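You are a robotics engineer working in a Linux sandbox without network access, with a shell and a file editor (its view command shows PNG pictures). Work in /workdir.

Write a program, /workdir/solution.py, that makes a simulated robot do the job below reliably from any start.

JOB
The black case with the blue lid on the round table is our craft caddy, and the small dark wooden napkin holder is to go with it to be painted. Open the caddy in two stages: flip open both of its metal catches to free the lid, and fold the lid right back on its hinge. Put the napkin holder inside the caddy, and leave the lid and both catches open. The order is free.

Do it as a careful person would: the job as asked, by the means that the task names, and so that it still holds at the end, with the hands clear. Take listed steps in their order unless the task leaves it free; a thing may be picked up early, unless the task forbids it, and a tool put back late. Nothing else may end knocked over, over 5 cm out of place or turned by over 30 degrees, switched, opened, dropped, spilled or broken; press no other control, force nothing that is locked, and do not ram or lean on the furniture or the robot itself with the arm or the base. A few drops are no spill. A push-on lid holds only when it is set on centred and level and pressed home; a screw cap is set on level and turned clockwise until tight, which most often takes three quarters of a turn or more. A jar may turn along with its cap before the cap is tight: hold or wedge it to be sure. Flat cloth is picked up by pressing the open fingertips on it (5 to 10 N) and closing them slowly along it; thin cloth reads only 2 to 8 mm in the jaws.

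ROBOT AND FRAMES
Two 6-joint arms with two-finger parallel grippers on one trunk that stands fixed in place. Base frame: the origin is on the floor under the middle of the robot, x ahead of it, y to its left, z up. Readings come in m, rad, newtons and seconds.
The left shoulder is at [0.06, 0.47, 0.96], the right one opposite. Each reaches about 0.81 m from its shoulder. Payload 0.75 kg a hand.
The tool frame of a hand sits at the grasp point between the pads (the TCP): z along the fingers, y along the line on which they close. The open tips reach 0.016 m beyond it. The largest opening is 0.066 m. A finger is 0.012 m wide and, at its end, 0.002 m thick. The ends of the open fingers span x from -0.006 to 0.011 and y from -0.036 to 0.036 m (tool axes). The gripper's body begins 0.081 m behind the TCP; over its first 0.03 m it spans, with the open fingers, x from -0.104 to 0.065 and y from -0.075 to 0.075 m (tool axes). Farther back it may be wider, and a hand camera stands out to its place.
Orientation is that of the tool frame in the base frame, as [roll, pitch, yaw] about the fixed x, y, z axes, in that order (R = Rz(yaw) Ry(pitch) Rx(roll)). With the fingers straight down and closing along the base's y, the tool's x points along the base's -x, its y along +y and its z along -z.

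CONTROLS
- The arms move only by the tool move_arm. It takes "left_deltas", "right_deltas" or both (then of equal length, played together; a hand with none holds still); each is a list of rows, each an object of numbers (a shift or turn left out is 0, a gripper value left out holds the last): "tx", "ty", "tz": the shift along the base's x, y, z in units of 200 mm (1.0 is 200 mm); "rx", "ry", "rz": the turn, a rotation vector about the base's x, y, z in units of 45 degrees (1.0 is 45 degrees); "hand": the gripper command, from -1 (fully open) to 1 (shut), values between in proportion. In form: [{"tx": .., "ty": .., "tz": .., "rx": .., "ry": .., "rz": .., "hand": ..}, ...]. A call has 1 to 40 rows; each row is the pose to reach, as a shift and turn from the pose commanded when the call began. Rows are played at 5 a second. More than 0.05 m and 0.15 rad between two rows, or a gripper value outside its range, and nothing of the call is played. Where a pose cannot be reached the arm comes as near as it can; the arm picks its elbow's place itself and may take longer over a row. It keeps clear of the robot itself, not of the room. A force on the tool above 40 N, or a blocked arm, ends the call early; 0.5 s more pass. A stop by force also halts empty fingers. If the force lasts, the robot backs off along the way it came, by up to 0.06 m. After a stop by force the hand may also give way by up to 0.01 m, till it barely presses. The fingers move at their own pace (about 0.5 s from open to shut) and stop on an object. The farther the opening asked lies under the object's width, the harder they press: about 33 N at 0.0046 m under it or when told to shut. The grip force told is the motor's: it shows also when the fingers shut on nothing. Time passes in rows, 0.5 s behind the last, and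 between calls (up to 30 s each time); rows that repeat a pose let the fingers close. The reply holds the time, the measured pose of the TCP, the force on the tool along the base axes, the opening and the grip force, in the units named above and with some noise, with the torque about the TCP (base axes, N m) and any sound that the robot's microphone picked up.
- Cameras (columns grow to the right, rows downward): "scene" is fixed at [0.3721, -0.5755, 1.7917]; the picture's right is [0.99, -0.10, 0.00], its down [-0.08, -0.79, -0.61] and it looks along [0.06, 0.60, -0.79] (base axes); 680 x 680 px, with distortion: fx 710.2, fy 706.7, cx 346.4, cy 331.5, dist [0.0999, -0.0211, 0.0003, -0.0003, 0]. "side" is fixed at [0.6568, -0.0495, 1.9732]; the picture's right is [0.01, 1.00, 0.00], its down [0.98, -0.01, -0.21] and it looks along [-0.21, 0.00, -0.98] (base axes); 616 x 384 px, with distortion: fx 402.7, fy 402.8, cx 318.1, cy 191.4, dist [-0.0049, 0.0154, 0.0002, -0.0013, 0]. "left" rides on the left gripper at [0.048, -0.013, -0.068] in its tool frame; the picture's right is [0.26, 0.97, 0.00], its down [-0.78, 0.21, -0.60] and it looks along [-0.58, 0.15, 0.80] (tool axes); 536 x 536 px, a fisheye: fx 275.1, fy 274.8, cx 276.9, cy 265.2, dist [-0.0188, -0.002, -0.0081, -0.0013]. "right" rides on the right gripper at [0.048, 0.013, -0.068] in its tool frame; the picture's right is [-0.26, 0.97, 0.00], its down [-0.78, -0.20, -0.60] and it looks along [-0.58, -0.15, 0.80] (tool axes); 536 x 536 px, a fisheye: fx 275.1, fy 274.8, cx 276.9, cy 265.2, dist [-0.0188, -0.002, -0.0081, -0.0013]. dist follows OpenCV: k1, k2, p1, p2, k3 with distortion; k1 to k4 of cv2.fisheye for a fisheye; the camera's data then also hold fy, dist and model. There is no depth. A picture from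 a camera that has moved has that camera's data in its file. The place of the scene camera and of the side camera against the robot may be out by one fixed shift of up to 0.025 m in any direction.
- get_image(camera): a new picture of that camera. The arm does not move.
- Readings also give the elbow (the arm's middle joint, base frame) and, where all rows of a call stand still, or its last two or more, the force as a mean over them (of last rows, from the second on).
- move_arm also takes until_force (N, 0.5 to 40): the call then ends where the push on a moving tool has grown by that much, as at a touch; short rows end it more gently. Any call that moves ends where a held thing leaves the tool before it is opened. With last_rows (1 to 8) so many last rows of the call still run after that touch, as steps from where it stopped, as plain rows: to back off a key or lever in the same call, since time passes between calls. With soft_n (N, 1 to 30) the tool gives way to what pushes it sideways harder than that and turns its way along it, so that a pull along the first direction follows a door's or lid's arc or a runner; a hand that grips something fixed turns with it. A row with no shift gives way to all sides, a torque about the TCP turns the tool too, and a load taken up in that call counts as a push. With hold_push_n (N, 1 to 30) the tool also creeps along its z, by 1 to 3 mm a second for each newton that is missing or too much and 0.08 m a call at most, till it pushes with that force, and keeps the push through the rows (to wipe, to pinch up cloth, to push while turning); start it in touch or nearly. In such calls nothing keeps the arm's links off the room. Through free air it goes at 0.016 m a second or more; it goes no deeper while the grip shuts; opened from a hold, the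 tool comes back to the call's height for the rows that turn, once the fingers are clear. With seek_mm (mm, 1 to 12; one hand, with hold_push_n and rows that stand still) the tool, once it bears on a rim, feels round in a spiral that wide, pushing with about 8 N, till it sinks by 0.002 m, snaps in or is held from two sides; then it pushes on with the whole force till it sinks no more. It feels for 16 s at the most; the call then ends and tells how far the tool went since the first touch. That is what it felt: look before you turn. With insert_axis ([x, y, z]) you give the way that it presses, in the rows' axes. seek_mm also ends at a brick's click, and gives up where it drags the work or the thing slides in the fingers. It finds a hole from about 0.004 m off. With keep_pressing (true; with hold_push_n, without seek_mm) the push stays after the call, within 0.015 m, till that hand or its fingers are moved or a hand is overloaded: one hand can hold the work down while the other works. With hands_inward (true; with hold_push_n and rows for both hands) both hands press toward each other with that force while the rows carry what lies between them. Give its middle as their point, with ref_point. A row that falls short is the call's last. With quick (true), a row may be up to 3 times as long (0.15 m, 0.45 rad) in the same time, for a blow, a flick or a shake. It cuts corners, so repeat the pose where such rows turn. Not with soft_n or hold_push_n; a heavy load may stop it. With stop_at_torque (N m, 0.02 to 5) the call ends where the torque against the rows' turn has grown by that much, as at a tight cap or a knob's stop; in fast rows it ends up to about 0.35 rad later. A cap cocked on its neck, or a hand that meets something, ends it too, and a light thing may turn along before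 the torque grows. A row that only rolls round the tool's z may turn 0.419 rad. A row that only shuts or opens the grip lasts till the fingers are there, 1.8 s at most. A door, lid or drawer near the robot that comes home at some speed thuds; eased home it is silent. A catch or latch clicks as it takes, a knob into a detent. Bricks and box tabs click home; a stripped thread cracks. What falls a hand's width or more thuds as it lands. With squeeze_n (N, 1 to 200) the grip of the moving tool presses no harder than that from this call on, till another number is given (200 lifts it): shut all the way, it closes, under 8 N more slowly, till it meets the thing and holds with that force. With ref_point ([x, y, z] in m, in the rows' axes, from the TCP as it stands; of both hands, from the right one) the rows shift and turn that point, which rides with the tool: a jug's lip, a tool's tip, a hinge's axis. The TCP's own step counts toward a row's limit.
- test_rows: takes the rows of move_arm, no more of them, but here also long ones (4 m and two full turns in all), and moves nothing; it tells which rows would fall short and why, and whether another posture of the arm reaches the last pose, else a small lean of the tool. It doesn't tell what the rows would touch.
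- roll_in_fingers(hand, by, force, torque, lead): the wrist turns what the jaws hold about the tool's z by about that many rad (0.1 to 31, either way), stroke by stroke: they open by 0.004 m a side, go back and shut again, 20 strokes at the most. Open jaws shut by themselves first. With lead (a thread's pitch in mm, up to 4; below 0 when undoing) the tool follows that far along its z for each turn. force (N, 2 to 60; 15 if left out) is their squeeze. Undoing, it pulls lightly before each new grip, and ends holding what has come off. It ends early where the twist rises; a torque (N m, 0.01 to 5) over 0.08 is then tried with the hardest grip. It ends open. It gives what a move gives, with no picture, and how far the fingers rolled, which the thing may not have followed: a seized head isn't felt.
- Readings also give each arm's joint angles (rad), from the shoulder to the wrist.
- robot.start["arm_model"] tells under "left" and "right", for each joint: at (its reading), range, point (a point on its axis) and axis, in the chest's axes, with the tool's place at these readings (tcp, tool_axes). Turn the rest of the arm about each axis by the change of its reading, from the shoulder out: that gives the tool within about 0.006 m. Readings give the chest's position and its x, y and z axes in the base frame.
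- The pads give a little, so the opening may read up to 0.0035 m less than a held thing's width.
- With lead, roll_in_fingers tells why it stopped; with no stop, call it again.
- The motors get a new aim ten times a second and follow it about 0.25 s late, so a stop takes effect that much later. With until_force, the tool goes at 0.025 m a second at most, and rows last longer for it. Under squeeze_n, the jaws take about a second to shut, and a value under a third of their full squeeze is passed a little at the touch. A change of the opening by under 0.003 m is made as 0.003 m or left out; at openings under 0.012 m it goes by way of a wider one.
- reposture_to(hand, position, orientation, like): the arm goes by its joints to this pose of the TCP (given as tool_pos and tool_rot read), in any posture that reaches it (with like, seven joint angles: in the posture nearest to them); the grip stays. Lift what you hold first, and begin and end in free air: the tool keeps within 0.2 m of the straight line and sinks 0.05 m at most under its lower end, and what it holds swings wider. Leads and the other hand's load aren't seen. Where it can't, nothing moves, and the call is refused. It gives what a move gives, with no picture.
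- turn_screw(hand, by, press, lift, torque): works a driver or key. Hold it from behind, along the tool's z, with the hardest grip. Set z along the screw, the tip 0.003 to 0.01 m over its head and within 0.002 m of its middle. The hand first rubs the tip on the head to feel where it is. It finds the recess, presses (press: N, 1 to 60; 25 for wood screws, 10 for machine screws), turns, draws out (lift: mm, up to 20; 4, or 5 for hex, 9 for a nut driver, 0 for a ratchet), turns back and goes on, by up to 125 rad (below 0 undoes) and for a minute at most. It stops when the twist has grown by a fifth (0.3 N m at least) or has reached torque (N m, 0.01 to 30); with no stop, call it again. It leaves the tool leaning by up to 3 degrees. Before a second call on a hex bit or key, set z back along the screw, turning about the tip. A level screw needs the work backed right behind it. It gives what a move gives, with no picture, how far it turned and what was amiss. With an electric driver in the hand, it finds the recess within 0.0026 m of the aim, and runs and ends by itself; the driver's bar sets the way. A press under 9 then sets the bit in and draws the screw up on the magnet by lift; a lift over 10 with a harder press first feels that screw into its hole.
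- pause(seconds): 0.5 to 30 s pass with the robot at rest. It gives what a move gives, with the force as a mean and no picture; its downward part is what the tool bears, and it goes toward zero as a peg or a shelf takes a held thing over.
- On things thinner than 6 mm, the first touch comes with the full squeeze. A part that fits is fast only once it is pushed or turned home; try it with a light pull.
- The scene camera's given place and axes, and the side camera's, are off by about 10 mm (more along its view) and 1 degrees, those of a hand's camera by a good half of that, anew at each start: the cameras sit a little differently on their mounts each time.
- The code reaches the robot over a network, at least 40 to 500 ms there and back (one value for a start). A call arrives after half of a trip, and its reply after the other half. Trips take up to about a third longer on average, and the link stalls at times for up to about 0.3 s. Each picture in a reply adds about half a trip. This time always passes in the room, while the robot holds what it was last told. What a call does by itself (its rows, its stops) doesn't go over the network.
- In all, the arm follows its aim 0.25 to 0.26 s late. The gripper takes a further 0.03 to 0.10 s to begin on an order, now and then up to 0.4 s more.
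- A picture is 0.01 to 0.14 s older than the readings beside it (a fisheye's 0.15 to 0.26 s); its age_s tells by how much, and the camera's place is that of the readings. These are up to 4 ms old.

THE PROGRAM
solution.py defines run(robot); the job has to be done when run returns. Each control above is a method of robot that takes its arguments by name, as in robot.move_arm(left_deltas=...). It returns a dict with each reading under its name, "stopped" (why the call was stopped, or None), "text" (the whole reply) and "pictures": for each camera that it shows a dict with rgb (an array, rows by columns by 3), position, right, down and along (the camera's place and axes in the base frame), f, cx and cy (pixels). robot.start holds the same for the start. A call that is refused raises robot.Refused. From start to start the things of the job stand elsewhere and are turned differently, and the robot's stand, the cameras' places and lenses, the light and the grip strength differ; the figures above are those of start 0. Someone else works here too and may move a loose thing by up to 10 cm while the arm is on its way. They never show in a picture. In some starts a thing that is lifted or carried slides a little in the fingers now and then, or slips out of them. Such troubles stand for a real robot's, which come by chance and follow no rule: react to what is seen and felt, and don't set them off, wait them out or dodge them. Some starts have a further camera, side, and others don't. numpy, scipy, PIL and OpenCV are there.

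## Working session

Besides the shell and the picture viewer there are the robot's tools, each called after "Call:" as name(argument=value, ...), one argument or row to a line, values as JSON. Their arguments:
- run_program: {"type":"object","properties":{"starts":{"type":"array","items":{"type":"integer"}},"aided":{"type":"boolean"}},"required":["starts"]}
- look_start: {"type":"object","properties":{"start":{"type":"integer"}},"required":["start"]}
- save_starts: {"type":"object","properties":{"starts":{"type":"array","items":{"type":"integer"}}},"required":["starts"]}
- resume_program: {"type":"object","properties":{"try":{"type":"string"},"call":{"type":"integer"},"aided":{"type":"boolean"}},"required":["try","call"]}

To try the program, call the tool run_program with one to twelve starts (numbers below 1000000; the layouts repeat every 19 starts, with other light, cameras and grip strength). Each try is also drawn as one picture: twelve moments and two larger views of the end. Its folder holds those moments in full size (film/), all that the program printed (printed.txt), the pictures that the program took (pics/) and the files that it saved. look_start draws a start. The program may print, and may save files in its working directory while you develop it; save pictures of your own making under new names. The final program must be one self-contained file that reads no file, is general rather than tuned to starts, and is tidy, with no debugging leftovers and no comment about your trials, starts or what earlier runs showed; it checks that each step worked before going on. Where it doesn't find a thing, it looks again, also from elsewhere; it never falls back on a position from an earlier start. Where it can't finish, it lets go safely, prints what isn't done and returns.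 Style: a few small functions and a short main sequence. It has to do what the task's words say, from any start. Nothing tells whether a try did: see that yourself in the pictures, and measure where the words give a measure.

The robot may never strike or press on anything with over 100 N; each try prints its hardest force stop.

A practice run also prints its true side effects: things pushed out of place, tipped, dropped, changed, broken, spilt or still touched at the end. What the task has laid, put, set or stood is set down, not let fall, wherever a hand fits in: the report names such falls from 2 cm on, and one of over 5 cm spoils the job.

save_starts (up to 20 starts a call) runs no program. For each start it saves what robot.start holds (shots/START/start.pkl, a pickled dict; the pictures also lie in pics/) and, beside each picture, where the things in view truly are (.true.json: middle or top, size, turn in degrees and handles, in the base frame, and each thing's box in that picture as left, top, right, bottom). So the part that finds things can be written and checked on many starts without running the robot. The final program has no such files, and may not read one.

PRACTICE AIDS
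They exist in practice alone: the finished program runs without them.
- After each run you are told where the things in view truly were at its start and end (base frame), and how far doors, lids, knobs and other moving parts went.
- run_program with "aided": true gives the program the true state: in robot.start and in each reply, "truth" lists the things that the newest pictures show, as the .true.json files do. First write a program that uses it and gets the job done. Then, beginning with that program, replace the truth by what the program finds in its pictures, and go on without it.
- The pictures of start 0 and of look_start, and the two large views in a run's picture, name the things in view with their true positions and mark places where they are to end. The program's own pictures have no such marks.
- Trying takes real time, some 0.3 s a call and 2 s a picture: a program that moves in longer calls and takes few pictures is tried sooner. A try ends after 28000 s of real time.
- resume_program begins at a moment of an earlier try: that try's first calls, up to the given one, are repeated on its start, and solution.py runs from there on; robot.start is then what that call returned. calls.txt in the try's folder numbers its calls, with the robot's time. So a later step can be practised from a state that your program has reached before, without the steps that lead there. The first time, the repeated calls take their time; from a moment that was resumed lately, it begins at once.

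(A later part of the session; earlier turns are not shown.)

```bash
cd /workdir; ls; ls dev runs; cat dev/lib1.py
```

```text
dev
pics
runs
shots
solution.py
start0
summ.py
view
dev:
an4.py
ba.py
ba2.py
e1.py
e2.py
e3.py
e4.py
e5.py
lib0.py
lib1.py
mont.py
q.pkl
t1.py
t2.py
trk0.py
vis0.py

runs:
002_start10
003_start10
004_start10
005_start10
006_start4
import itertools, copy, pickle, time
import numpy as np, cv2
from scipy.spatial import ConvexHull
from scipy.spatial.transform import Rotation as Rot
from scipy.ndimage import map_coordinates, gaussian_filter
np.set_printoptions(precision=4, suppress=True, linewidth=200)
UP=np.array([0,0,1.]); inv=np.linalg.inv; norm=np.linalg.norm
BLUE,METAL,DARK,SKIP,BACK=2,1,0,9,-1
def unit(v):
    v=np.asarray(v,float); return v/norm(v)
def pose(p=(0,0,0),R=None):
    T=np.eye(4); T[:3,3]=p
    if R is not None: T[:3,:3]=Rot.from_rotvec(R).as_matrix() if np.ndim(R)==1 else R
    return T
def apply(T,P): return np.asarray(P)@T[:3,:3].T+T[:3,3]
def about(point,rotvec): return pose(point,rotvec)@pose(-np.asarray(point))
def rotvec(R): return Rot.from_matrix(R[:3,:3]).as_rotvec()
def frame(z,xhint=None,yhint=None):
    z=unit(z)
    if yhint is not None:
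        x=unit(np.cross(yhint,z)); y=np.cross(z,x)
    else:
        y=unit(np.cross(z,xhint)); x=np.cross(y,z)
    return np.column_stack([x,y,z])
def proj(p,X):
    k=p['dist']; x,y,z=np.moveaxis(np.asarray(X),-1,0)
    if p['model']=='fisheye':
        r=np.hypot(x,y)+1e-12; t=np.arctan2(r,z)
        s=t*np.polyval([*k[::-1],1],np.minimum(t,1.3)**2)/r; a,b=x*s,y*s
    else:
        x,y=x/z,y/z; r2=x*x+y*y; s=1+r2*(k[0]+r2*(k[1]+r2*k[4]))
        a=x*s+2*k[2]*x*y+k[3]*(r2+2*x*x); b=y*s+k[2]*(r2+2*y*y)+2*k[3]*x*y
    return np.stack([p['f']*a+p['cx'],p['fy']*b+p['cy']],-1)
def campose(p): return pose(p['position'],Rot.from_matrix(np.column_stack([p['right'],p['down'],p['along']])).as_matrix())
class Solid:
    def __init__(s,pts,kind):
        h=ConvexHull(pts); s.pts=np.asarray(pts,float); s.kind=kind; s.faces=h.equations
        s.edges=np.array([(i,j,*np.delete(h.simplices[i],k)) for i in range(len(h.simplices)) for k,j in enumerate(h.neighbors[i]) if i<j])
        s.planes=np.unique(h.equations.round(7),axis=0)
    def at(s,T,kind=None):
        o=copy.copy(s); o.pts=apply(T,s.pts); Ti=inv(T); o.faces=s.faces@Ti; o.planes=s.planes@Ti
        if kind is not None:o.kind=kind
        return o
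    def outline(s,gap):
        front=s.faces[:,3]>0; e=s.edges[front[s.edges[:,0]]!=front[s.edges[:,1]]]
        a,b=s.pts[e[:,2]],s.pts[e[:,3]]; n=np.cross(a,b); ln=norm(n,axis=1)
        k=np.maximum(1,np.round(ln/norm(a,axis=1)/norm(b,axis=1)/gap)).astype(int)
        n*=(np.sign(-n@s.pts.mean(0))/ln)[:,None]
        i=np.repeat(np.arange(len(k)),k); t=(np.arange(len(i))-(np.cumsum(k)-k)[i]+.5)/k[i]
        return a[i]+t[:,None]*(b-a)[i],n[i]
    def hit(s,D):
        den=D@s.planes[:,:3].T; t=-s.planes[:,3]/np.where(np.abs(den)<1e-12,1e-12,den)
        a=np.where(den<0,t,0).max(1); b=np.where(den>=0,t,np.inf).min(1)
        return np.where(a<b,a,np.inf)
def block(u,v,z): return np.array(list(itertools.product(u,v,z)),float)
def ring(a,b,z,r=0.0135):
    return np.array([(su*(a-r+r*np.cos(x)),sv*(b-r+r*np.sin(x)),z) for su in(-1,1) for sv in(-1,1) for x in np.linspace(0,np.pi/2,4)])
BODY=Solid(np.vstack([ring(0.1933,0.0971,0),ring(0.1995,0.1037,0.123)]),DARK)
LID=[Solid(np.vstack([ring(0.2,0.104,0.124)]+[ring(0.1836+0.0146*np.cos(x),0.0875+0.0146*np.cos(x),0.1645+0.0146*np.sin(x)) for x in np.linspace(0.1,np.pi/2,4)]),BLUE),
     Solid(block([-0.034,0.034],[-0.1102,-0.1],[0.127,0.133]),BLUE),
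     Solid(block([-0.068,0.068],[-0.0103,0.0103],[0.188,0.1946]),METAL)]+[
     Solid(np.vstack([block([s*0.068],[-0.0103,0.0103],[0.188,0.1946]),block([s*0.084,s*0.076],[-0.0103,0.0103],[0.179])]),METAL) for s in(-1,1)]
CATCH=[Solid(block([-0.0163,0.0163],v,z),METAL) for v,z in[([-0.116,-0.112],[0.102,0.1844]),([-0.116,-0.0846],[0.1814,0.1844])]]+[Solid(block([-0.0103,0.0103],[-0.131,-0.116],[0.170,0.176]),METAL)]
MOUNT=Solid(block([-0.024,0.024],[-0.111,-0.1],[0.092,0.138]),SKIP)
HINGE=np.array([0,0.106,0.124]); PIVOT=np.array([0,-0.112,0.104])
def lidT(a): return about(HINGE,[-np.radians(a),0,0])
def catchT(u,a): return pose([u,0,0])@about(PIVOT,[np.radians(a),0,0])
def caddy(catches=(0,0),lid=0):
    S=[BODY]+[s.at(lidT(lid)) for s in LID]
    for u,a in zip((-0.112,0.112),catches): S+=[s.at(catchT(u,a)) for s in CATCH]+[MOUNT.at(pose([u,0,0]))]
    return S
FTIP=np.vstack([block([-0.0006,0.0093],[0,0.002],[0.0153]),block([-0.0175,0.02],[0.0044,0.022],[-0.035])])
FREAR=block([-0.024,0.03],[0.004,0.04],[-0.031,-0.085])
FINGERS={s:[Solid(FTIP*[1,s,1],DARK),Solid(FREAR*[1,s,1],SKIP)] for s in(-1,1)}
def fingers(width,kind=None): return [f.at(pose([0,s*width/2,0]),kind) for s in(-1,1) for f in FINGERS[s]]
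def edgepts(solids,f,gap=5):
    out=[s.outline(gap/f) if s.kind!=SKIP else (np.zeros((0,3)),)*2 for s in solids]
    X,N=[np.vstack(a) for a in zip(*out)]; I=np.repeat(np.arange(len(out)),[len(o[0]) for o in out])
    N=N*norm(X,axis=1)[:,None]/f
    D=np.vstack([X+k*N for k in(-2.5,-0.3,0.3,3)]); T=np.array([s.hit(D) for s in solids])
    who=np.where(np.isfinite(T.min(0)),T.argmin(0),-1).reshape(4,-1)
    ki2,ki,ko,ko2=np.array([s.kind for s in solids]+[BACK])[who]
    ok=(who[1]==I)&(ki2==ki)&(ko==ko2)&(ko!=SKIP)&(ko!=ki)&((ki==BLUE)|(ko==BLUE)|((ki==DARK)&(ko==BACK)))
    return X[ok],N[ok],np.sign(ki-ko)[ok]
def blueness(pic):
    a=pic['rgb'].astype(np.float32); return a[...,2]-a[...,0]
def darkness(pic): return -pic['rgb'][...,0].astype(np.float32)
def sample(pic,g,X):
    px=proj(pic,X); return map_coordinates(g,[px[...,1],px[...,0]],order=1,cval=np.nan)
def measure(pic,g,solids,K):
    X,N,S=edgepts(solids,pic['f'])
    val=sample(pic,g,X[:,None]+np.arange(-K-3,K+4)[:,None]*N[:,None])*S[:,None]
    seen=np.isfinite(val[:,K+3]); X,N,val=X[seen],N[seen],val[seen]
    step=np.nan_to_num(np.lib.stride_tricks.sliding_window_view(val,7,1)@[.2,.4,.4,0,-.4,-.4,-.2])
    j=(np.minimum(step,60+0.2*step)*(1-0.5*(np.arange(-K,K+1)/K)**2)).argmax(1)
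    jj=np.clip(j,1,2*K-1); r=np.arange(len(j)); a,b,c=step[r,jj-1],step[r,jj],step[r,jj+1]
    off=jj-K+np.clip((a-c)/(2*np.minimum(a+c-2*b,-1e-6)),-1,1)
    return X,N,off,(b>14)&(j==jj)
def refine(pic,g,solids,T,fixed=(),Ks=(24,16,10,6,4,3),sig=(0.08,0.03)):
    tot=np.zeros(6); L=np.diag(np.repeat(sig,3)**-2.)
    for K in Ks:
        X,N,off,ok=measure(pic,g,[s.at(T) for s in solids]+list(fixed),K)
        J=(np.hstack([np.cross(X,N),N])/(N*N).sum(1)[:,None])[ok]; y=off[ok]; x=np.zeros(6)
        for it in range(8):
            sg=max(0.7,K*0.6**it*0.7); w=0.2/(1+((y-J@x)/sg)**2)**2/sg**2
            H=J.T@(w[:,None]*J)+L; x=np.linalg.solve(H,J.T@(w*y)-L@tot)
        tot+=x; T=pose(x[3:],x[:3])@T
    return T,dict(n=len(X),inl=int((np.abs(y-J@x)<1.2).sum()),sd=np.sqrt(np.diag(inv(H))).round(4))
def draw(pic,g,solids,k=2):
    im=cv2.resize(pic['rgb'],None,fx=k,fy=k,interpolation=cv2.INTER_CUBIC)
    X,N,off,ok=measure(pic,g,solids,4)
    for p,o,good in zip(proj(pic,X),off,ok):
        cv2.circle(im,tuple(((p+.5)*k*16-8).astype(int)),20,(0,255,0) if good and abs(o)<1.2 else (255,255,0) if good else (255,0,0),-1,cv2.LINE_AA,4)
    return im
def toolpose(r,side): return pose(r[side+'_tool_pos'],Rot.from_euler('xyz',r[side+'_tool_rot']).as_matrix())
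def calibrate(pic,T,width):
    S=fingers(width); g=darkness(pic); X,N,_=edgepts([s.at(T) for s in S],pic['f'],8)
    G=block(np.arange(-12,13,1.5),np.arange(-12,13,1.5),np.arange(-24,25,2))[:,None]/1000; gs=gaussian_filter(g,2)
    sc=np.nan_to_num(np.clip(sample(pic,gs,X-4*N+G)-sample(pic,gs,X+4*N+G),-30,30)).mean(1)
    return refine(pic,g,S,pose(G[sc.argmax(),0])@T,Ks=(8,5,3,3),sig=(0.005,0.01))
def fk(m,q):
    T=pose([0,0,0.96])
    for p,a,d in zip(m['point'],m['axis'],np.array(q)-m['at']): T=T@about(p,np.array(a)*d)
    return T@pose(m['tcp'],np.array(m['tool_axes']).T)
def iknum(m,T,q):
    q=np.array(q,float)
    def err(q):
        F=fk(m,q); return np.r_[T[:3,3]-F[:3,3],0.2*rotvec(T@inv(F))]
    for _ in range(5):
        e=err(q); J=np.array([(e-err(q+1e-4*d))/1e-4 for d in np.eye(7)]).T
        q+=np.linalg.solve(J.T@J+1e-6*np.eye(7),J.T@e)
    return q
SH={'left':np.array([0.06,0.47,0.96]),'right':np.array([0.06,-0.47,0.96])}
def ik(side,T):
    w=T[:3,3]-0.2*T[:3,2]-SH[side]; d=norm(w); az=np.arctan2(w[1],w[0]); dd=min(d,0.6057)
    a2=np.arccos(w[2]/d)-np.arccos((0.3058**2+dd*dd-0.09)/(2*0.3058*dd)); a3=np.arccos((dd*dd-0.3058**2-0.09)/(2*0.3058*0.3))
    M=Rot.from_euler('ZY',[az,a2+a3]).as_matrix().T@T[:3,:3]
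    return d,np.degrees([az,a2,a3,*Rot.from_matrix(M).as_euler('ZYZ')])
def fk2(side,q):
    a=np.radians(q); R1=Rot.from_euler('ZY',[a[0],a[1]]).as_matrix(); R2=Rot.from_euler('ZY',[a[0],a[1]+a[2]]).as_matrix(); R=R2@Rot.from_euler('ZYZ',a[3:]).as_matrix()
    return pose(SH[side]+0.3058*R1[:,2]+0.3*R2[:,2]+0.2*R[:,2],R)
def sag(q,way):
    a=np.radians(q); r=0.3058*np.sin(a[1])+0.3*np.sin(a[1]+a[2])
    return np.array([0,2.3*r-0.45,1.1*np.sin(a[1]+a[2])**2,0,-0.45,0])-way*np.array([0.25,0.6+r,0.6,0.15,0.1,0.15])
def between(A,T,step,turn):
    w=rotvec(T@inv(A)); d=T[:3,3]-A[:3,3]
    n=int(max(1,np.ceil(norm(d)/step),np.ceil(norm(w)/turn)))
    return [pose(A[:3,3]+d*i/n,Rot.from_rotvec(w*i/n).as_matrix()@A[:3,:3]) for i in range(1,n+1)]
LOG=[]
class Arm:
    def __init__(s,robot,side):
        s.robot=robot; s.side=side; s.r=robot.start; s.cmd=s.read(); s.hand=-1; s.m=robot.start['arm_model'][side]
        pic=robot.start['pictures'][side]; s.eye,q=calibrate(pic,inv(campose(pic))@s.cmd,s.r[side+'_width']); print('calib',q)
        s.shift=np.zeros(3); s.turn=np.eye(3); s.box=np.eye(4); s.way=np.zeros(6)
    def read(s): return toolpose(s.r,s.side)
    def true(s):
        T=s.read(); return pose(T[:3,3]+s.shift,T[:3,:3]@s.turn)
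    def tocmd(s,T): return pose(T[:3,3]-s.shift,T[:3,:3]@s.turn.T)
    def see(s,box,solids,tag=''):
        x=s.robot.get_image(camera=s.side); pic=x['pictures'][s.side]; s.truth=x.get('truth')
        F=[f.at(s.eye) for f in fingers(s.r[s.side+'_width'],SKIP)]
        T,q=refine(pic,blueness(pic),solids,s.eye@inv(s.true())@box,F)
        tool=box@inv(T)@s.eye; rd=s.read(); s.shift=tool[:3,3]-rd[:3,3]; s.turn=rd[:3,:3].T@tool[:3,:3]
        print('  see',tag,q['inl'],q['n'],'shift',(1000*s.shift).round(1),'turn(tool)',np.degrees(rotvec(s.turn)).round(1),'tip in box',(1000*apply(inv(box)@tool,[0.0045,0,0.0155])).round(1))
        LOG.append(('see',s.side,s.r[s.side+'_joint angles'],rd,tool,q))
        return pic
    def move(s,poses,hand=None,step=0.04,turn=0.13,hold=1,tag='',**kw):
        if hand is not None: s.hand=hand
        seq=[];A=s.cmd
        for T in poses:
            w=rotvec(T@inv(A)); d=T[:3,3]-A[:3,3]
            n=int(max(1,np.ceil(norm(d)/step),np.ceil(norm(w)/turn)))
            seq+=[pose(A[:3,3]+d*i/n,Rot.from_rotvec(w*i/n).as_matrix()@A[:3,:3]) for i in range(1,n+1)]; A=T
        seq+=[seq[-1]]*hold
        while seq:
            part,seq=seq[:40],seq[40:]
            rows=[dict(zip('tx ty tz rx ry rz hand'.split(),map(float,[*(T[:3,3]-s.cmd[:3,3])/0.2,*rotvec(T@inv(s.cmd))/(np.pi/4),s.hand]))) for T in part]
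            s.r=s.robot.move_arm(**{s.side+'_deltas':rows},**kw)
            s.cmd=part[-1]; M=s.read(); q=s.r[s.side+'_joint angles']; dq=np.radians(ik(s.side,M)[1]-ik(s.side,s.cmd)[1])
            LOG.append(('move',s.side,q,s.cmd,M,s.r[s.side+'_ft_force'],s.r[s.side+'_ft_torque'],tag))
            print(tag,s.side[0],'err',(1000*(M-s.cmd)[:3,3]).round(0),'dq',np.degrees(dq).round(1),'F',s.r[s.side+'_ft_force'],'w',s.r[s.side+'_width'],s.r[s.side+'_grip_force'],'d%.3f'%ik(s.side,s.cmd)[0],'tip',(1000*apply(inv(s.box)@s.true(),TIP)).round(1),state(s.r))
            for l in s.r['text'].split('\n'):
                if not l.startswith(('time','left','right','chest','stops so')): print('     >',l)
            if s.r['stopped']:
                s.cmd=M; break
        return s.r
    def go(s,Ts,step=0.03,turn=0.11,**kw):
        A=s.read(); q0=ik(s.side,A)[1]; out=[]
        for T in Ts:
            T=s.tocmd(T)
            for P in between(A,T,step,turn):
                d,q=ik(s.side,P)
                if d>0.603: print('   !!! far',d)
                s.way=np.clip(s.way+(q-q0)/0.3,-1,1); q0=q; out.append(fk2(s.side,q-sag(q,s.way)))
            A=T
        r=s.move(out,step=0.049,turn=0.149,**kw); print('      goal err',(1000*(s.read()-A)[:3,3]).round(1),np.degrees(rotvec(s.read()@inv(A))).round(1)); return r
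    def settle(s,T,tol=0.002,n=3):
        for _ in range(n):
            M=s.true(); e=T[:3,3]-M[:3,3]
            if norm(e)<tol: break
            s.move([pose(s.cmd[:3,3]+0.8*e,s.cmd[:3,:3])],tag='  settle')
def truth(r):
    return {x['name']:x for x in r['truth']}
def state(r):
    if 'truth' not in r: return ''
    T=truth(r); return ' '.join(f"{T[k]['now']}" for k in T if 'tool box' in k and 'now' in T[k])+(str(T['tool box']['centre'])+str(T['tool box']['tilt']) if 'tool box' in T else '')
def boxpose(r):
    T=truth(r)
    a=np.array(T['left catch of the tool box']['pivot']);b=np.array(T['right catch of the tool box']['pivot'])
    u=unit(b-a); v=np.cross(UP,u); c=(a+b)/2+0.112*v; c[2]=0.83
    return pose(c,np.column_stack([u,v,UP]))
TIP=np.array([0.0045,0,0.0155])
def tipat(p,R): return pose(p,R)@pose(-TIP)
```

```bash
cd /workdir; cat dev/e5.py; cat runs/006_start4/printed.txt | cut -c1-260; cat runs/006_start4/calls.txt | tail -50 | cut -c1-200
```

```text
def run(robot):
    box=boxpose(robot.start); A=Arm(robot,'right'); A.box=box; cs=[0,0]
    for i,u in enumerate((-0.112,0.112)):
        box=boxpose(A.r); A.box=box
        at=lambda p,R:box@tipat(p,R)
        R=frame([0.1+0.35*i,-0.09,-1],xhint=[-1,0,0])
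        A.go([at([u-0.03,-0.11,0.235],R)],hold=2,tag='above',hand=-1); A.see(box,caddy(cs))
        A.go([at([u,-0.076,0.21],R),at([u,-0.076,0.183],R)],hand=1,tag='near')
        A.go([at([u,-0.076,0.145],R)],tag='press',step=0.01)
        base=A.cmd.copy()
        for w in (0.008,0.016,0.024,0.036,0.05,0.066):
            A.move([pose(box[:3,1]*-w/2)@base],tag=f'w{w}',hand=1-w/0.033,step=0.005)
        A.go([at([u,-0.108,0.215],R)],tag='up'); robot.get_image(camera='scene')
        A.go([at([u,-0.10,0.20],R)],hand=1,tag='shut')
        for v,z in[(-0.11,0.175),(-0.125,0.168),(-0.14,0.16),(-0.155,0.145),(-0.165,0.13),(-0.17,0.115),(-0.17,0.10),(-0.17,0.09)]:
            A.go([at([u,v,z],R)],tag=f'arc{v},{z}',step=0.006)
        robot.get_image(camera='right')
        A.go([at([u,-0.16,0.22],R)],tag='up'); robot.get_image(camera='scene'); cs[i]=95
calib {'n': 96, 'inl': 83, 'sd': array([0.0044, 0.0044, 0.0024, 0.0005, 0.0004, 0.0004])}
above r err [-1. -1. -3.] dq [ 0.1  0.1  0.6 -0.3 -0.  -0.1] F [-9.9, -12.3, -8.9] w 0.066 0.0 d0.524 tip [-142.4 -107.1  236.6] -0.0 -0.0 -0.0[0.528, -0.177, 0.891]0
      goal err [1.1 2.8 1.6] [-0.3 -0.3  0.2]
  see  103 122 shift [-1.4 -6.2 -3. ] turn(tool) [1.1 2.8 2.5] tip in box [-141.2 -113.3  233.8]
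near r err [-3.  1. -4.] dq [ 0.6  0.2  0.5 -0.4  0.1  0. ] F [4.9, 5.7, 6.4] w 0.0 26.0 d0.526 tip [-113.1  -77.6  187.5] -0.0 -0.0 -0.0[0.528, -0.177, 0.891]0
      goal err [-1.9 -0.7  4.5] [-0.3 -0.5  0.1]
press r err [-3. -1. 35.] dq [ 0.6 -3.4 -1.6 -1.   1.9 -0.2] F [-3.5, -2.9, -2.1] w 0.0 0.0 d0.507 tip [-112.2  -77.6  179. ] -0.0 0.0 -0.0[0.528, -0.177, 0.891]0
     > stopped in row 6 (right hand): the force on the tool passed its limit at 42 N (the readings are from after the stop); the commanded pose is now the measured one
      goal err [-1.7 -1.6 34.1] [ 1.4 -2.6  0.1]
w0.008 r err [2. 3. 0.] dq [ 0.1  0.5 -0.7 -0.  -0.1  0.1] F [13.8, 14.6, 10.9] w 0.0072 0.0 d0.508 tip [-112.3  -77.8  179. ] 0.0 -0.0 -0.0[0.528, -0.177, 0.891]0
w0.016 r err [3. 4. 0.] dq [ 0.2  0.9 -1.4 -0.1  0.4  0.1] F [15.5, 16.3, 10.5] w 0.0156 0.1 d0.505 tip [-112.2  -80.5  179.4] 0.1 -0.0 -0.0[0.524, -0.18, 0.891]0
w0.024 r err [2. 5. 0.] dq [ 0.2  0.8 -1.3  0.1  0.2 -0.1] F [13.8, 15.7, 11.9] w 0.0228 0.0 d0.502 tip [-112.6  -84.2  179.4] 0.1 -0.0 -0.0[0.52, -0.183, 0.891]0
w0.036 r err [2. 5. 1.] dq [ 0.3  0.8 -1.2 -0.1  0.2 -0.4] F [13.2, 16.6, 10.1] w 0.0352 0.1 d0.497 tip [-112.7  -90.7  179.7] 0.1 -0.0 -0.0[0.513, -0.189, 0.891]0
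w0.05 r err [2. 4. 1.] dq [ 0.1  0.7 -1.2  0.2  0.4 -0.4] F [10.7, 13.6, 10.5] w 0.0504 1.5 d0.491 tip [-112.4  -98.3  180.2] 8.7 -0.0 -0.0[0.511, -0.191, 0.891]0
w0.066 r err [2. 4. 1.] dq [ 0.3  0.5 -0.8 -0.1 -0.1  0.3] F [11.4, 13.8, 8.6] w 0.066 0.0 d0.485 tip [-112.6 -105.9  180.1] 20.2 -0.0 -0.0[0.511, -0.19, 0.891]0
up r err [-1. -0.  2.] dq [ 0.  -0.4  0.2  0.  -0.2  0. ] F [-11.3, -11.0, -8.3] w 0.066 0.1 d0.521 tip [-110.1 -104.8  222. ] 20.7 -0.0 -0.0[0.511, -0.19, 0.891]0
      goal err [3.1 1.6 7. ] [ 0.8 -0.6 -0.2]
shut r err [ 1. -2.  7.] dq [-0.3 -0.6 -0.5 -0.   0.4 -0.4] F [2.6, 1.4, 5.8] w 0.0 22.5 d0.515 tip [-111.2  -99.7  205.8] 20.7 -0.0 -0.0[0.511, -0.19, 0.891]0
      goal err [ 0.7 -0.2  5.8] [ 0.3 -0.2 -0. ]
arc-0.11,0.175 r err [ 1.  2. -6.] dq [ 0.2  1.2 -0.5 -0.1  0.3 -0.3] F [11.8, 12.7, 4.5] w 0.0 22.5 d0.494 tip [-112.5 -108.5  182.3] 20.7 -0.0 -0.0[0.511, -0.19, 0.891]0
      goal err [0.2 1.4 7.3] [ 0.4 -0.5  0.1]
arc-0.125,0.168 r err [ 1.  4. -2.] dq [ 0.3  0.8 -0.7 -0.   0.2  0.1] F [10.3, 12.4, 7.2] w 0.0 22.2 d0.478 tip [-111.6 -122.5  178.8] 20.7 -0.0 -0.0[0.511, -0.19, 0.891]0
      goal err [ 1.4  1.6 10.8] [ 0.9 -1.  -0.2]
arc-0.14,0.16 r err [ 1.  2. -4.] dq [ 0.1  0.9 -0.4  0.   0.3 -0. ] F [10.3, 10.5, 5.1] w 0.0 22.4 d0.461 tip [-110.9 -139.4  167.6] 22.5 -0.0 -0.0[0.511, -0.191, 0.891]0
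      goal err [ 1.1 -0.2  7.6] [ 0.5 -0.5 -0.1]
arc-0.155,0.145 r err [ 1.  2. -3.] dq [ 0.   0.9 -0.6  0.2  0.5 -0.3] F [11.0, 10.5, 3.1] w 0.0 22.5 d0.441 tip [-110.5 -153.8  153.2] 35.9 -0.0 -0.0[0.511, -0.191, 0.891]0
      goal err [1.7 0.1 8.2] [ 0.5 -0.4  0. ]
arc-0.165,0.13 r err [ 1.  1. -2.] dq [ 0.1  0.8 -0.6 -0.   0.5 -0.3] F [6.9, 6.0, -1.1] w 0.0 22.5 d0.425 tip [-109.7 -163.8  138.9] 46.1 -0.0 -0.0[0.511, -0.191, 0.891]0
      goal err [ 2.4 -0.2  8.9] [ 0.4 -0.7 -0.2]
arc-0.17,0.115 r err [ 0. -0.  7.] dq [-0.1 -1.  -0.2  0.   0.3 -0.4] F [0.6, 1.7, 6.0] w 0.0 22.0 d0.414 tip [-109.4 -170.   121.9] 58.3 -0.0 -0.0[0.511, -0.191, 0.891]0
      goal err [ 2.1 -1.4  6.9] [ 0.3 -0.5 -0.1]
arc-0.17,0.1 r err [ 0. -2.  7.] dq [-0.3 -1.1 -0.1  0.1  0.4 -0.2] F [1.7, -0.3, 6.7] w 0.0 22.9 d0.407 tip [-110.3 -170.7  105.4] 87.3 -0.0 -0.0[0.511, -0.191, 0.891]0
      goal err [ 1.  -1.5  5.4] [ 0.1 -0.2 -0.3]
arc-0.17,0.09 r err [ 2. -2. 14.] dq [-0.4 -1.7 -0.7 -0.   1.2 -0.5] F [2.5, 1.2, 22.1] w 0.0 22.3 d0.402 tip [-109.9 -170.5  101.9] 95.0 -0.0 -0.0[0.511, -0.191, 0.891]0
      goal err [ 1.4 -1.5 11.9] [ 0.1 -0.6 -0. ]
up r err [ 0. -2.  3.] dq [-0.4 -0.4 -0.1  0.1  0.1 -0.3] F [-8.7, -9.6, -9.0] w 0.0 22.8 d0.485 tip [-111.3 -157.4  232.3] 95.0 -0.0 -0.0[0.511, -0.191, 0.891]0
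      goal err [ 1.7  1.6 12.3] [ 1.2 -1.   0.3]
above r err [-1.  1.  0.] dq [-0.1 -0.  -0.2  0.7  0.3 -0.7] F [-13.7, -5.2, -4.2] w 0.066 0.1 d0.546 tip [  85.1 -108.7  241.4] 95.0 -0.0 -0.0[0.511, -0.191, 0.891]0
      goal err [ 3.3 -0.3  6.4] [ 0.5 -0.3  0.2]
  see  70 106 shift [-1.5 -5.6 -5.9] turn(tool) [-0.2  3.1  3.3] tip in box [  84.6 -107.8  238.4]
near r err [  3.  -1. -12.] dq [-0.5  1.4 -0.5  0.8  0.1 -1.1] F [18.1, 8.6, 6.8] w 0.0 25.6 d0.559 tip [113.9 -77.2 191.1] 95.0 -0.0 -0.0[0.511, -0.191, 0.891]0
      goal err [ 1.1 -2.1  8.2] [ 0.6 -0.3  0.3]
press r err [ 2. -3. 31.] dq [-0.2 -2.4 -1.3 -0.3  0.4 -1.1] F [5.7, 5.5, 28.9] w 0.0 26.0 d0.543 tip [114.3 -75.6 180.5] 95.0 -0.0 -0.0[0.511, -0.191, 0.891]0
      goal err [ 1.4 -0.9 35.5] [ 0.9 -3.3  0.5]
w0.008 r err [ 3.  0. 31.] dq [ 0.1 -2.5 -1.  -0.6 -0.6 -0.7] F [10.8, 8.2, 27.9] w 0.0064 0.0 d0.540 tip [114.5 -76.  181. ] 95.0 0.0 -0.0[0.511, -0.191, 0.891]0
w0.016 r err [ 5.  6. 32.] dq [ 0.3 -2.3 -1.4 -0.2 -1.1 -0.6] F [19.8, 13.4, 27.8] w 0.0132 0.1 d0.537 tip [113.6 -74.2 181.2] 95.0 0.1 -0.0[0.511, -0.191, 0.891]0
w0.024 r err [ 4.  9. 31.] dq [ 0.6 -2.4 -1.2 -0.  -1.5 -0.5] F [19.0, 13.9, 28.1] w 0.022 0.1 d0.534 tip [111.9 -75.4 181. ] 95.0 0.1 -0.0[0.509, -0.195, 0.891]0
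w0.036 r err [ 3. 11. 31.] dq [ 0.9 -2.3 -1.5 -0.1 -1.  -0.3] F [19.2, 15.8, 28.0] w 0.034 0.1 d0.530 tip [109.7 -79.7 181.1] 95.0 0.1 -0.0[0.506, -0.202, 0.891]0
w0.05 r err [ 2. 12. 32.] dq [ 1.  -2.3 -1.7  0.2 -0.7 -1.5] F [14.8, 14.8, 29.1] w 0.0492 0.0 d0.525 tip [108.9 -86.6 181.9] 95.0 5.9 -0.0[0.505, -0.207, 0.891]0
w0.066 r err [ 3. 15. 31.] dq [ 1.1 -2.3 -1.6  0.7 -1.5  0.3] F [15.0, 14.5, 25.9] w 0.066 0.2 d0.519 tip [108.3 -90.6 180.6] 95.0 17.2 -0.0[0.505, -0.208, 0.891]0
up r err [-1.  1.  0.] dq [-0.1 -0.5  0.6  0.6 -0.6 -0.5] F [-18.5, -7.4, -9.1] w 0.066 0.1 d0.555 tip [ 114.2 -106.7  220.7] 95.0 17.2 -0.0[0.505, -0.211, 0.891]0
      goal err [2.4 0.  5.8] [ 0.9 -0.5  0.3]
shut r err [ 1. -1.  4.] dq [-0.3 -0.1 -0.7  0.6  0.4 -0.8] F [2.8, 1.1, 6.6] w 0.0 25.8 d0.550 tip [112.2 -98.5 202.5] 95.0 17.2 -0.0[0.505, -0.211, 0.891]0
      goal err [0.9 1.2 2.6] [0.2 0.2 0.3]
arc-0.11,0.175 r err [  2.   3. -12.] dq [-0.1  1.6 -0.5  1.   0.1 -1. ] F [19.9, 9.0, 6.5] w 0.0 26.0 d0.532 tip [ 113.2 -109.8  180.8] 95.0 17.2 -0.0[0.505, -0.211, 0.891]0
      goal err [ 1.2 -0.6  5.9] [ 0.7 -0.1  0.2]
arc-0.125,0.168 r err [ 2.  6. -5.] dq [ 0.2  1.  -0.8  0.9  0.  -0.9] F [16.4, 9.6, 8.6] w 0.0 26.1 d0.518 tip [ 112.6 -121.8  180.8] 95.0 17.2 -0.0[0.505, -0.211, 0.891]0
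      goal err [ 1.6  2.4 12.8] [ 1.1 -1.   0.4]
arc-0.14,0.16 r err [ 1.  4. -9.] dq [ 0.1  1.2 -0.4  0.8  0.2 -0.6] F [15.1, 6.9, 4.1] w 0.0 25.8 d0.505 tip [ 112.3 -138.9  167.9] 95.0 24.7 -0.0[0.505, -0.212, 0.891]0
      goal err [0.6 0.6 8. ] [ 0.7 -0.4 -0. ]
arc-0.155,0.145 r err [  1.   2. -12.] dq [-0.2  1.5 -0.4  0.9  0.1 -1.2] F [17.1, 7.8, 3.4] w 0.0 25.5 d0.489 tip [ 113.9 -155.3  149.8] 95.0 40.7 -0.0[0.505, -0.212, 0.891]0
      goal err [ 1.6 -1.2  4.9] [0.5 0.  0.2]
arc-0.165,0.13 r err [  0.   2. -11.] dq [-0.2  1.3 -0.2  1.   0.1 -1.3] F [17.5, 6.0, 1.9] w 0.0 25.5 d0.476 tip [ 113.3 -165.5  135. ] 95.0 51.3 -0.0[0.505, -0.212, 0.891]0
      goal err [ 1.  -1.2  5.1] [0.5 0.  0.2]
arc-0.17,0.115 r err [-1.  0.  2.] dq [-0.1 -0.3 -0.2  0.8  0.4 -0.9] F [5.8, 2.2, 4.5] w 0.0 25.4 d0.466 tip [ 112.8 -172.   120.6] 95.0 66.0 -0.0[0.505, -0.212, 0.891]0
      goal err [-0.1 -2.3  5.7] [ 0.3  0.1 -0.3]
arc-0.17,0.1 r err [ 2. -2.  9.] dq [-0.5 -0.9 -0.4  0.6 -0.  -0.8] F [6.9, 0.7, 13.1] w 0.0 25.7 d0.460 tip [ 115.3 -170.6  107.1] 95.0 90.3 -0.0[0.505, -0.212, 0.891]0
      goal err [ 2.6 -2.1  7.1] [ 0.4 -0.5 -0.1]
arc-0.17,0.09 r err [ 4. -2. 18.] dq [-0.7 -1.8 -0.8  0.9  0.  -0.9] F [4.8, -1.4, 17.2] w 0.0 25.6 d0.457 tip [ 116.3 -168.6  106.4] 95.0 90.3 -0.0[0.505, -0.212, 0.891]0
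      goal err [ 4.  -0.9 16.4] [ 1.  -1.6 -0.2]
up r err [-2. -1.  1.] dq [-0.3 -0.3 -0.   0.8  0.3 -0.5] F [-17.0, -6.7, -8.0] w 0.0 25.5 d0.526 tip [ 111.5 -157.3  231.4] 95.0 90.3 -0.0[0.505, -0.212, 0.891]0
      goal err [ 0.5  2.4 11.5] [ 1.1 -0.7  0.2]
1 3.1 s move_arm
2 3.2 s get_image
3 4.8 s move_arm
4 6.6 s move_arm
5 7.6 s move_arm
6 8.7 s move_arm
7 9.8 s move_arm
8 11.0 s move_arm
9 12.2 s move_arm
10 13.4 s move_arm
11 14.8 s move_arm
12 14.9 s get_image
13 16.1 s move_arm
14 18.1 s move_arm
15 19.7 s move_arm
16 21.6 s move_arm
17 23.4 s move_arm
18 25.2 s move_arm
19 27.1 s move_arm
20 28.8 s move_arm
21 30.2 s move_arm
22 30.3 s get_image
23 32.2 s move_arm
24 32.4 s get_image
25 35.0 s move_arm
26 35.1 s get_image
27 36.6 s move_arm
28 38.5 s move_arm
29 40.1 s move_arm
30 41.1 s move_arm
31 42.1 s move_arm
32 43.4 s move_arm
33 44.6 s move_arm
34 45.9 s move_arm
35 47.4 s move_arm
36 47.5 s get_image
37 48.6 s move_arm
38 50.4 s move_arm
39 52.1 s move_arm
40 54.0 s move_arm
41 55.8 s move_arm
42 57.5 s move_arm
43 59.1 s move_arm
44 60.7 s move_arm
45 62.2 s move_arm
46 62.3 s get_image
47 64.5 s move_arm
48 64.6 s get_image
```

View /workdir/start0/pics/000_scene.png

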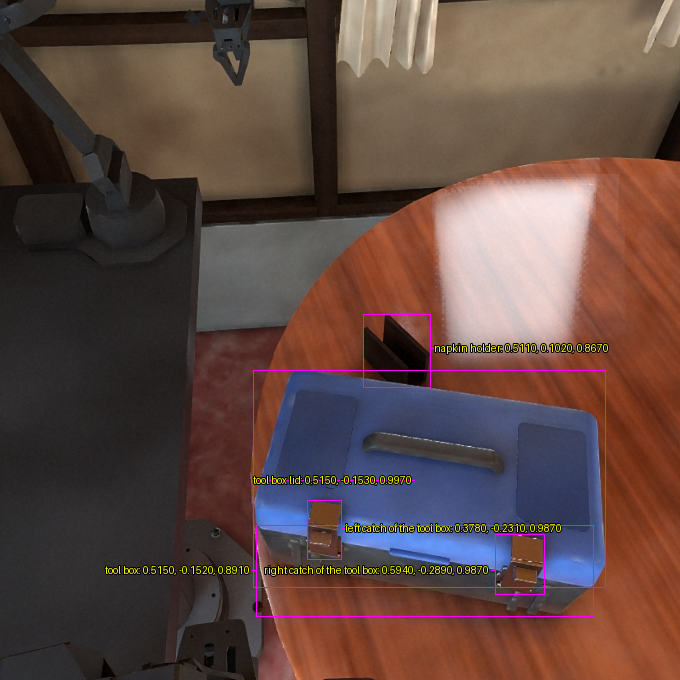

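```bash
cd /workdir; ls runs/006_start4 runs/006_start4/pics runs/006_start4/film; cat shots/4/pics/*scene*.true.json | python3 -c "import sys,json; d=json.load(sys.stdin); [print(x) for x in (d if isinstance(d,list) else d.get('things',d))]"; cat dev/vis0.py; cat dev/mont.py
```

```text
runs/006_start4:
calls.txt
film
film.png
pics
printed.txt
solution.py

runs/006_start4/film:
00_0s.png
01_7s.png
02_15s.png
03_22s.png
04_27s.png
05_32s.png
06_38s.png
07_48s.png
08_54s.png
09_59s.png
10_65s.png
11_65s.png

runs/006_start4/pics:
000_left.json
000_left.png
000_right.json
000_right.png
000_scene.json
000_scene.png
000_side.json
000_side.png
002_right.json
002_right.png
014_scene.json
014_scene.png
026_right.json
026_right.png
029_scene.json
029_scene.png
031_right.json
031_right.png
043_scene.json
043_scene.png
055_right.json
055_right.png
058_scene.json
058_scene.png
{'name': 'left catch of the tool box', 'centre': [0.375, -0.217, 0.987], 'handles': [[0.369, -0.228, 1.003]], 'moves': 'turns', 'axis': [0.86, -0.5, 0.0], 'pivot': [0.375, -0.217, 0.934], 'now': -0.0, 'shut_open': [0.0, 95.0], 'box': [290, 335, 334, 408]}
{'name': 'right catch of the tool box', 'centre': [0.568, -0.33, 0.987], 'handles': [[0.562, -0.341, 1.003]], 'moves': 'turns', 'axis': [0.86, -0.5, 0.0], 'pivot': [0.568, -0.33, 0.934], 'now': -0.0, 'shut_open': [0.0, 95.0], 'box': [413, 443, 467, 528]}
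{'name': 'tool box lid', 'centre': [0.527, -0.178, 0.997], 'handles': [[0.474, -0.269, 0.96]], 'moves': 'turns', 'axis': [-0.86, 0.5, 0.0], 'pivot': [0.581, -0.085, 0.954], 'now': -0.0, 'shut_open': [0.0, 105.0], 'box': [280, 266, 630, 554]}
{'name': 'napkin holder', 'centre': [0.506, 0.264, 0.867], 'size': [0.1, 0.05, 0.075], 'yaw': -47.0, 'tilt': 0, 'foot_top_z': [0.83, 0.905], 'box': [461, 227, 520, 298]}
{'name': 'tool box', 'centre': [0.528, -0.177, 0.891], 'size': [0.4, 0.208, 0.123], 'yaw': -30.0, 'tilt': 0, 'foot_top_z': [0.83, 0.953], 'box': [280, 352, 623, 609]}
{'name': 'blue reel of thread', 'centre': [0.457, -0.4, 0.85], 'size': [0.03, 0.029, 0.04], 'yaw': 90.0, 'tilt': 0, 'foot_top_z': [0.83, 0.87], 'box': [299, 554, 327, 598]}
import numpy as np, cv2, json, pickle, glob
from PIL import Image
from scipy.spatial.transform import Rotation as Rot
from scipy.optimize import least_squares
np.set_printoptions(precision=4, suppress=True, linewidth=200)
def loadpic(f):
    d=json.load(open(f[:-4]+'.json')); d={k:(np.array(v) if isinstance(v,list) else v) for k,v in d.items()}
    d['rgb']=np.array(Image.open(f).convert('RGB')); return d
def camR(p):
    M=np.column_stack([p['right'],p['down'],p['along']]); U,_,V=np.linalg.svd(M); return U@V
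def proj(p,X):
    X=np.atleast_2d(X); k=p['dist']
    if p['model']=='fisheye':
        r=np.hypot(X[:,0],X[:,1])+1e-12; t=np.arctan2(r,X[:,2]); t2=t*t
        s=t*(1+t2*(k[0]+t2*(k[1]+t2*(k[2]+t2*k[3]))))/r; x,y=X[:,0]*s,X[:,1]*s
    else:
        a,b=X[:,0]/X[:,2],X[:,1]/X[:,2]; r2=a*a+b*b; s=1+r2*(k[0]+r2*(k[1]+r2*k[4]))
        x=a*s+2*k[2]*a*b+k[3]*(r2+2*a*a); y=b*s+k[2]*(r2+2*b*b)+2*k[3]*a*b
    return np.column_stack([p['f']*x+p['cx'],p['fy']*y+p['cy']])
def things(s):
    T={}
    for f in glob.glob(f'/workdir/shots/{s}/pics/*.true.json'):
        for t in json.load(open(f))['things']: T[t['name']]=t
    return T
def boxframe(T):
    a=np.array(T['left catch of the tool box']['pivot']);b=np.array(T['right catch of the tool box']['pivot'])
    u=(b-a)/np.linalg.norm(b-a); v=np.cross([0,0,1],u); c=(a+b)/2+0.112*v; c[2]=0.83
    return c,np.column_stack([u,v,[0,0,1]])
def zoom(f,x0,y0,x1,y1,k,out,step=10):
    im=np.array(Image.open(f).convert('RGB'))[y0:y1,x0:x1].astype(float)
    im=(255*(im/255)**0.75).astype(np.uint8)
    im=cv2.resize(im,None,fx=k,fy=k,interpolation=cv2.INTER_CUBIC)
    for x in range(-(-x0//step)*step,x1,step):
        X=int((x-x0+.5)*k); cv2.line(im,(X,0),(X,8),(255,255,0)); cv2.putText(im,str(x),(X-12,20),0,0.4,(255,255,0))
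        for y in range(-(-y0//step)*step,y1,step): cv2.circle(im,(X,int((y-y0+.5)*k)),1,(0,255,0),-1)
    for y in range(-(-y0//step)*step,y1,step):
        Y=int((y-y0+.5)*k); cv2.putText(im,str(y),(2,Y+4),0,0.4,(255,255,0))
    Image.fromarray(im).save(out)
import sys
from PIL import Image, ImageDraw
out,cols,size=sys.argv[1],int(sys.argv[2]),int(sys.argv[3]); fs=sys.argv[4:]
rows=(len(fs)+cols-1)//cols
W=Image.new('RGB',(cols*size,rows*size))
for i,f in enumerate(fs):
    im=Image.open(f).convert('RGB'); k=size/max(im.size); im=im.resize((int(im.width*k),int(im.height*k)),Image.BICUBIC)
    ImageDraw.Draw(im).text((3,3),'/'.join(f.split('/')[-3::2]),fill='yellow'); W.paste(im,(size*(i%cols),size*(i//cols)))
W.save(out)
```

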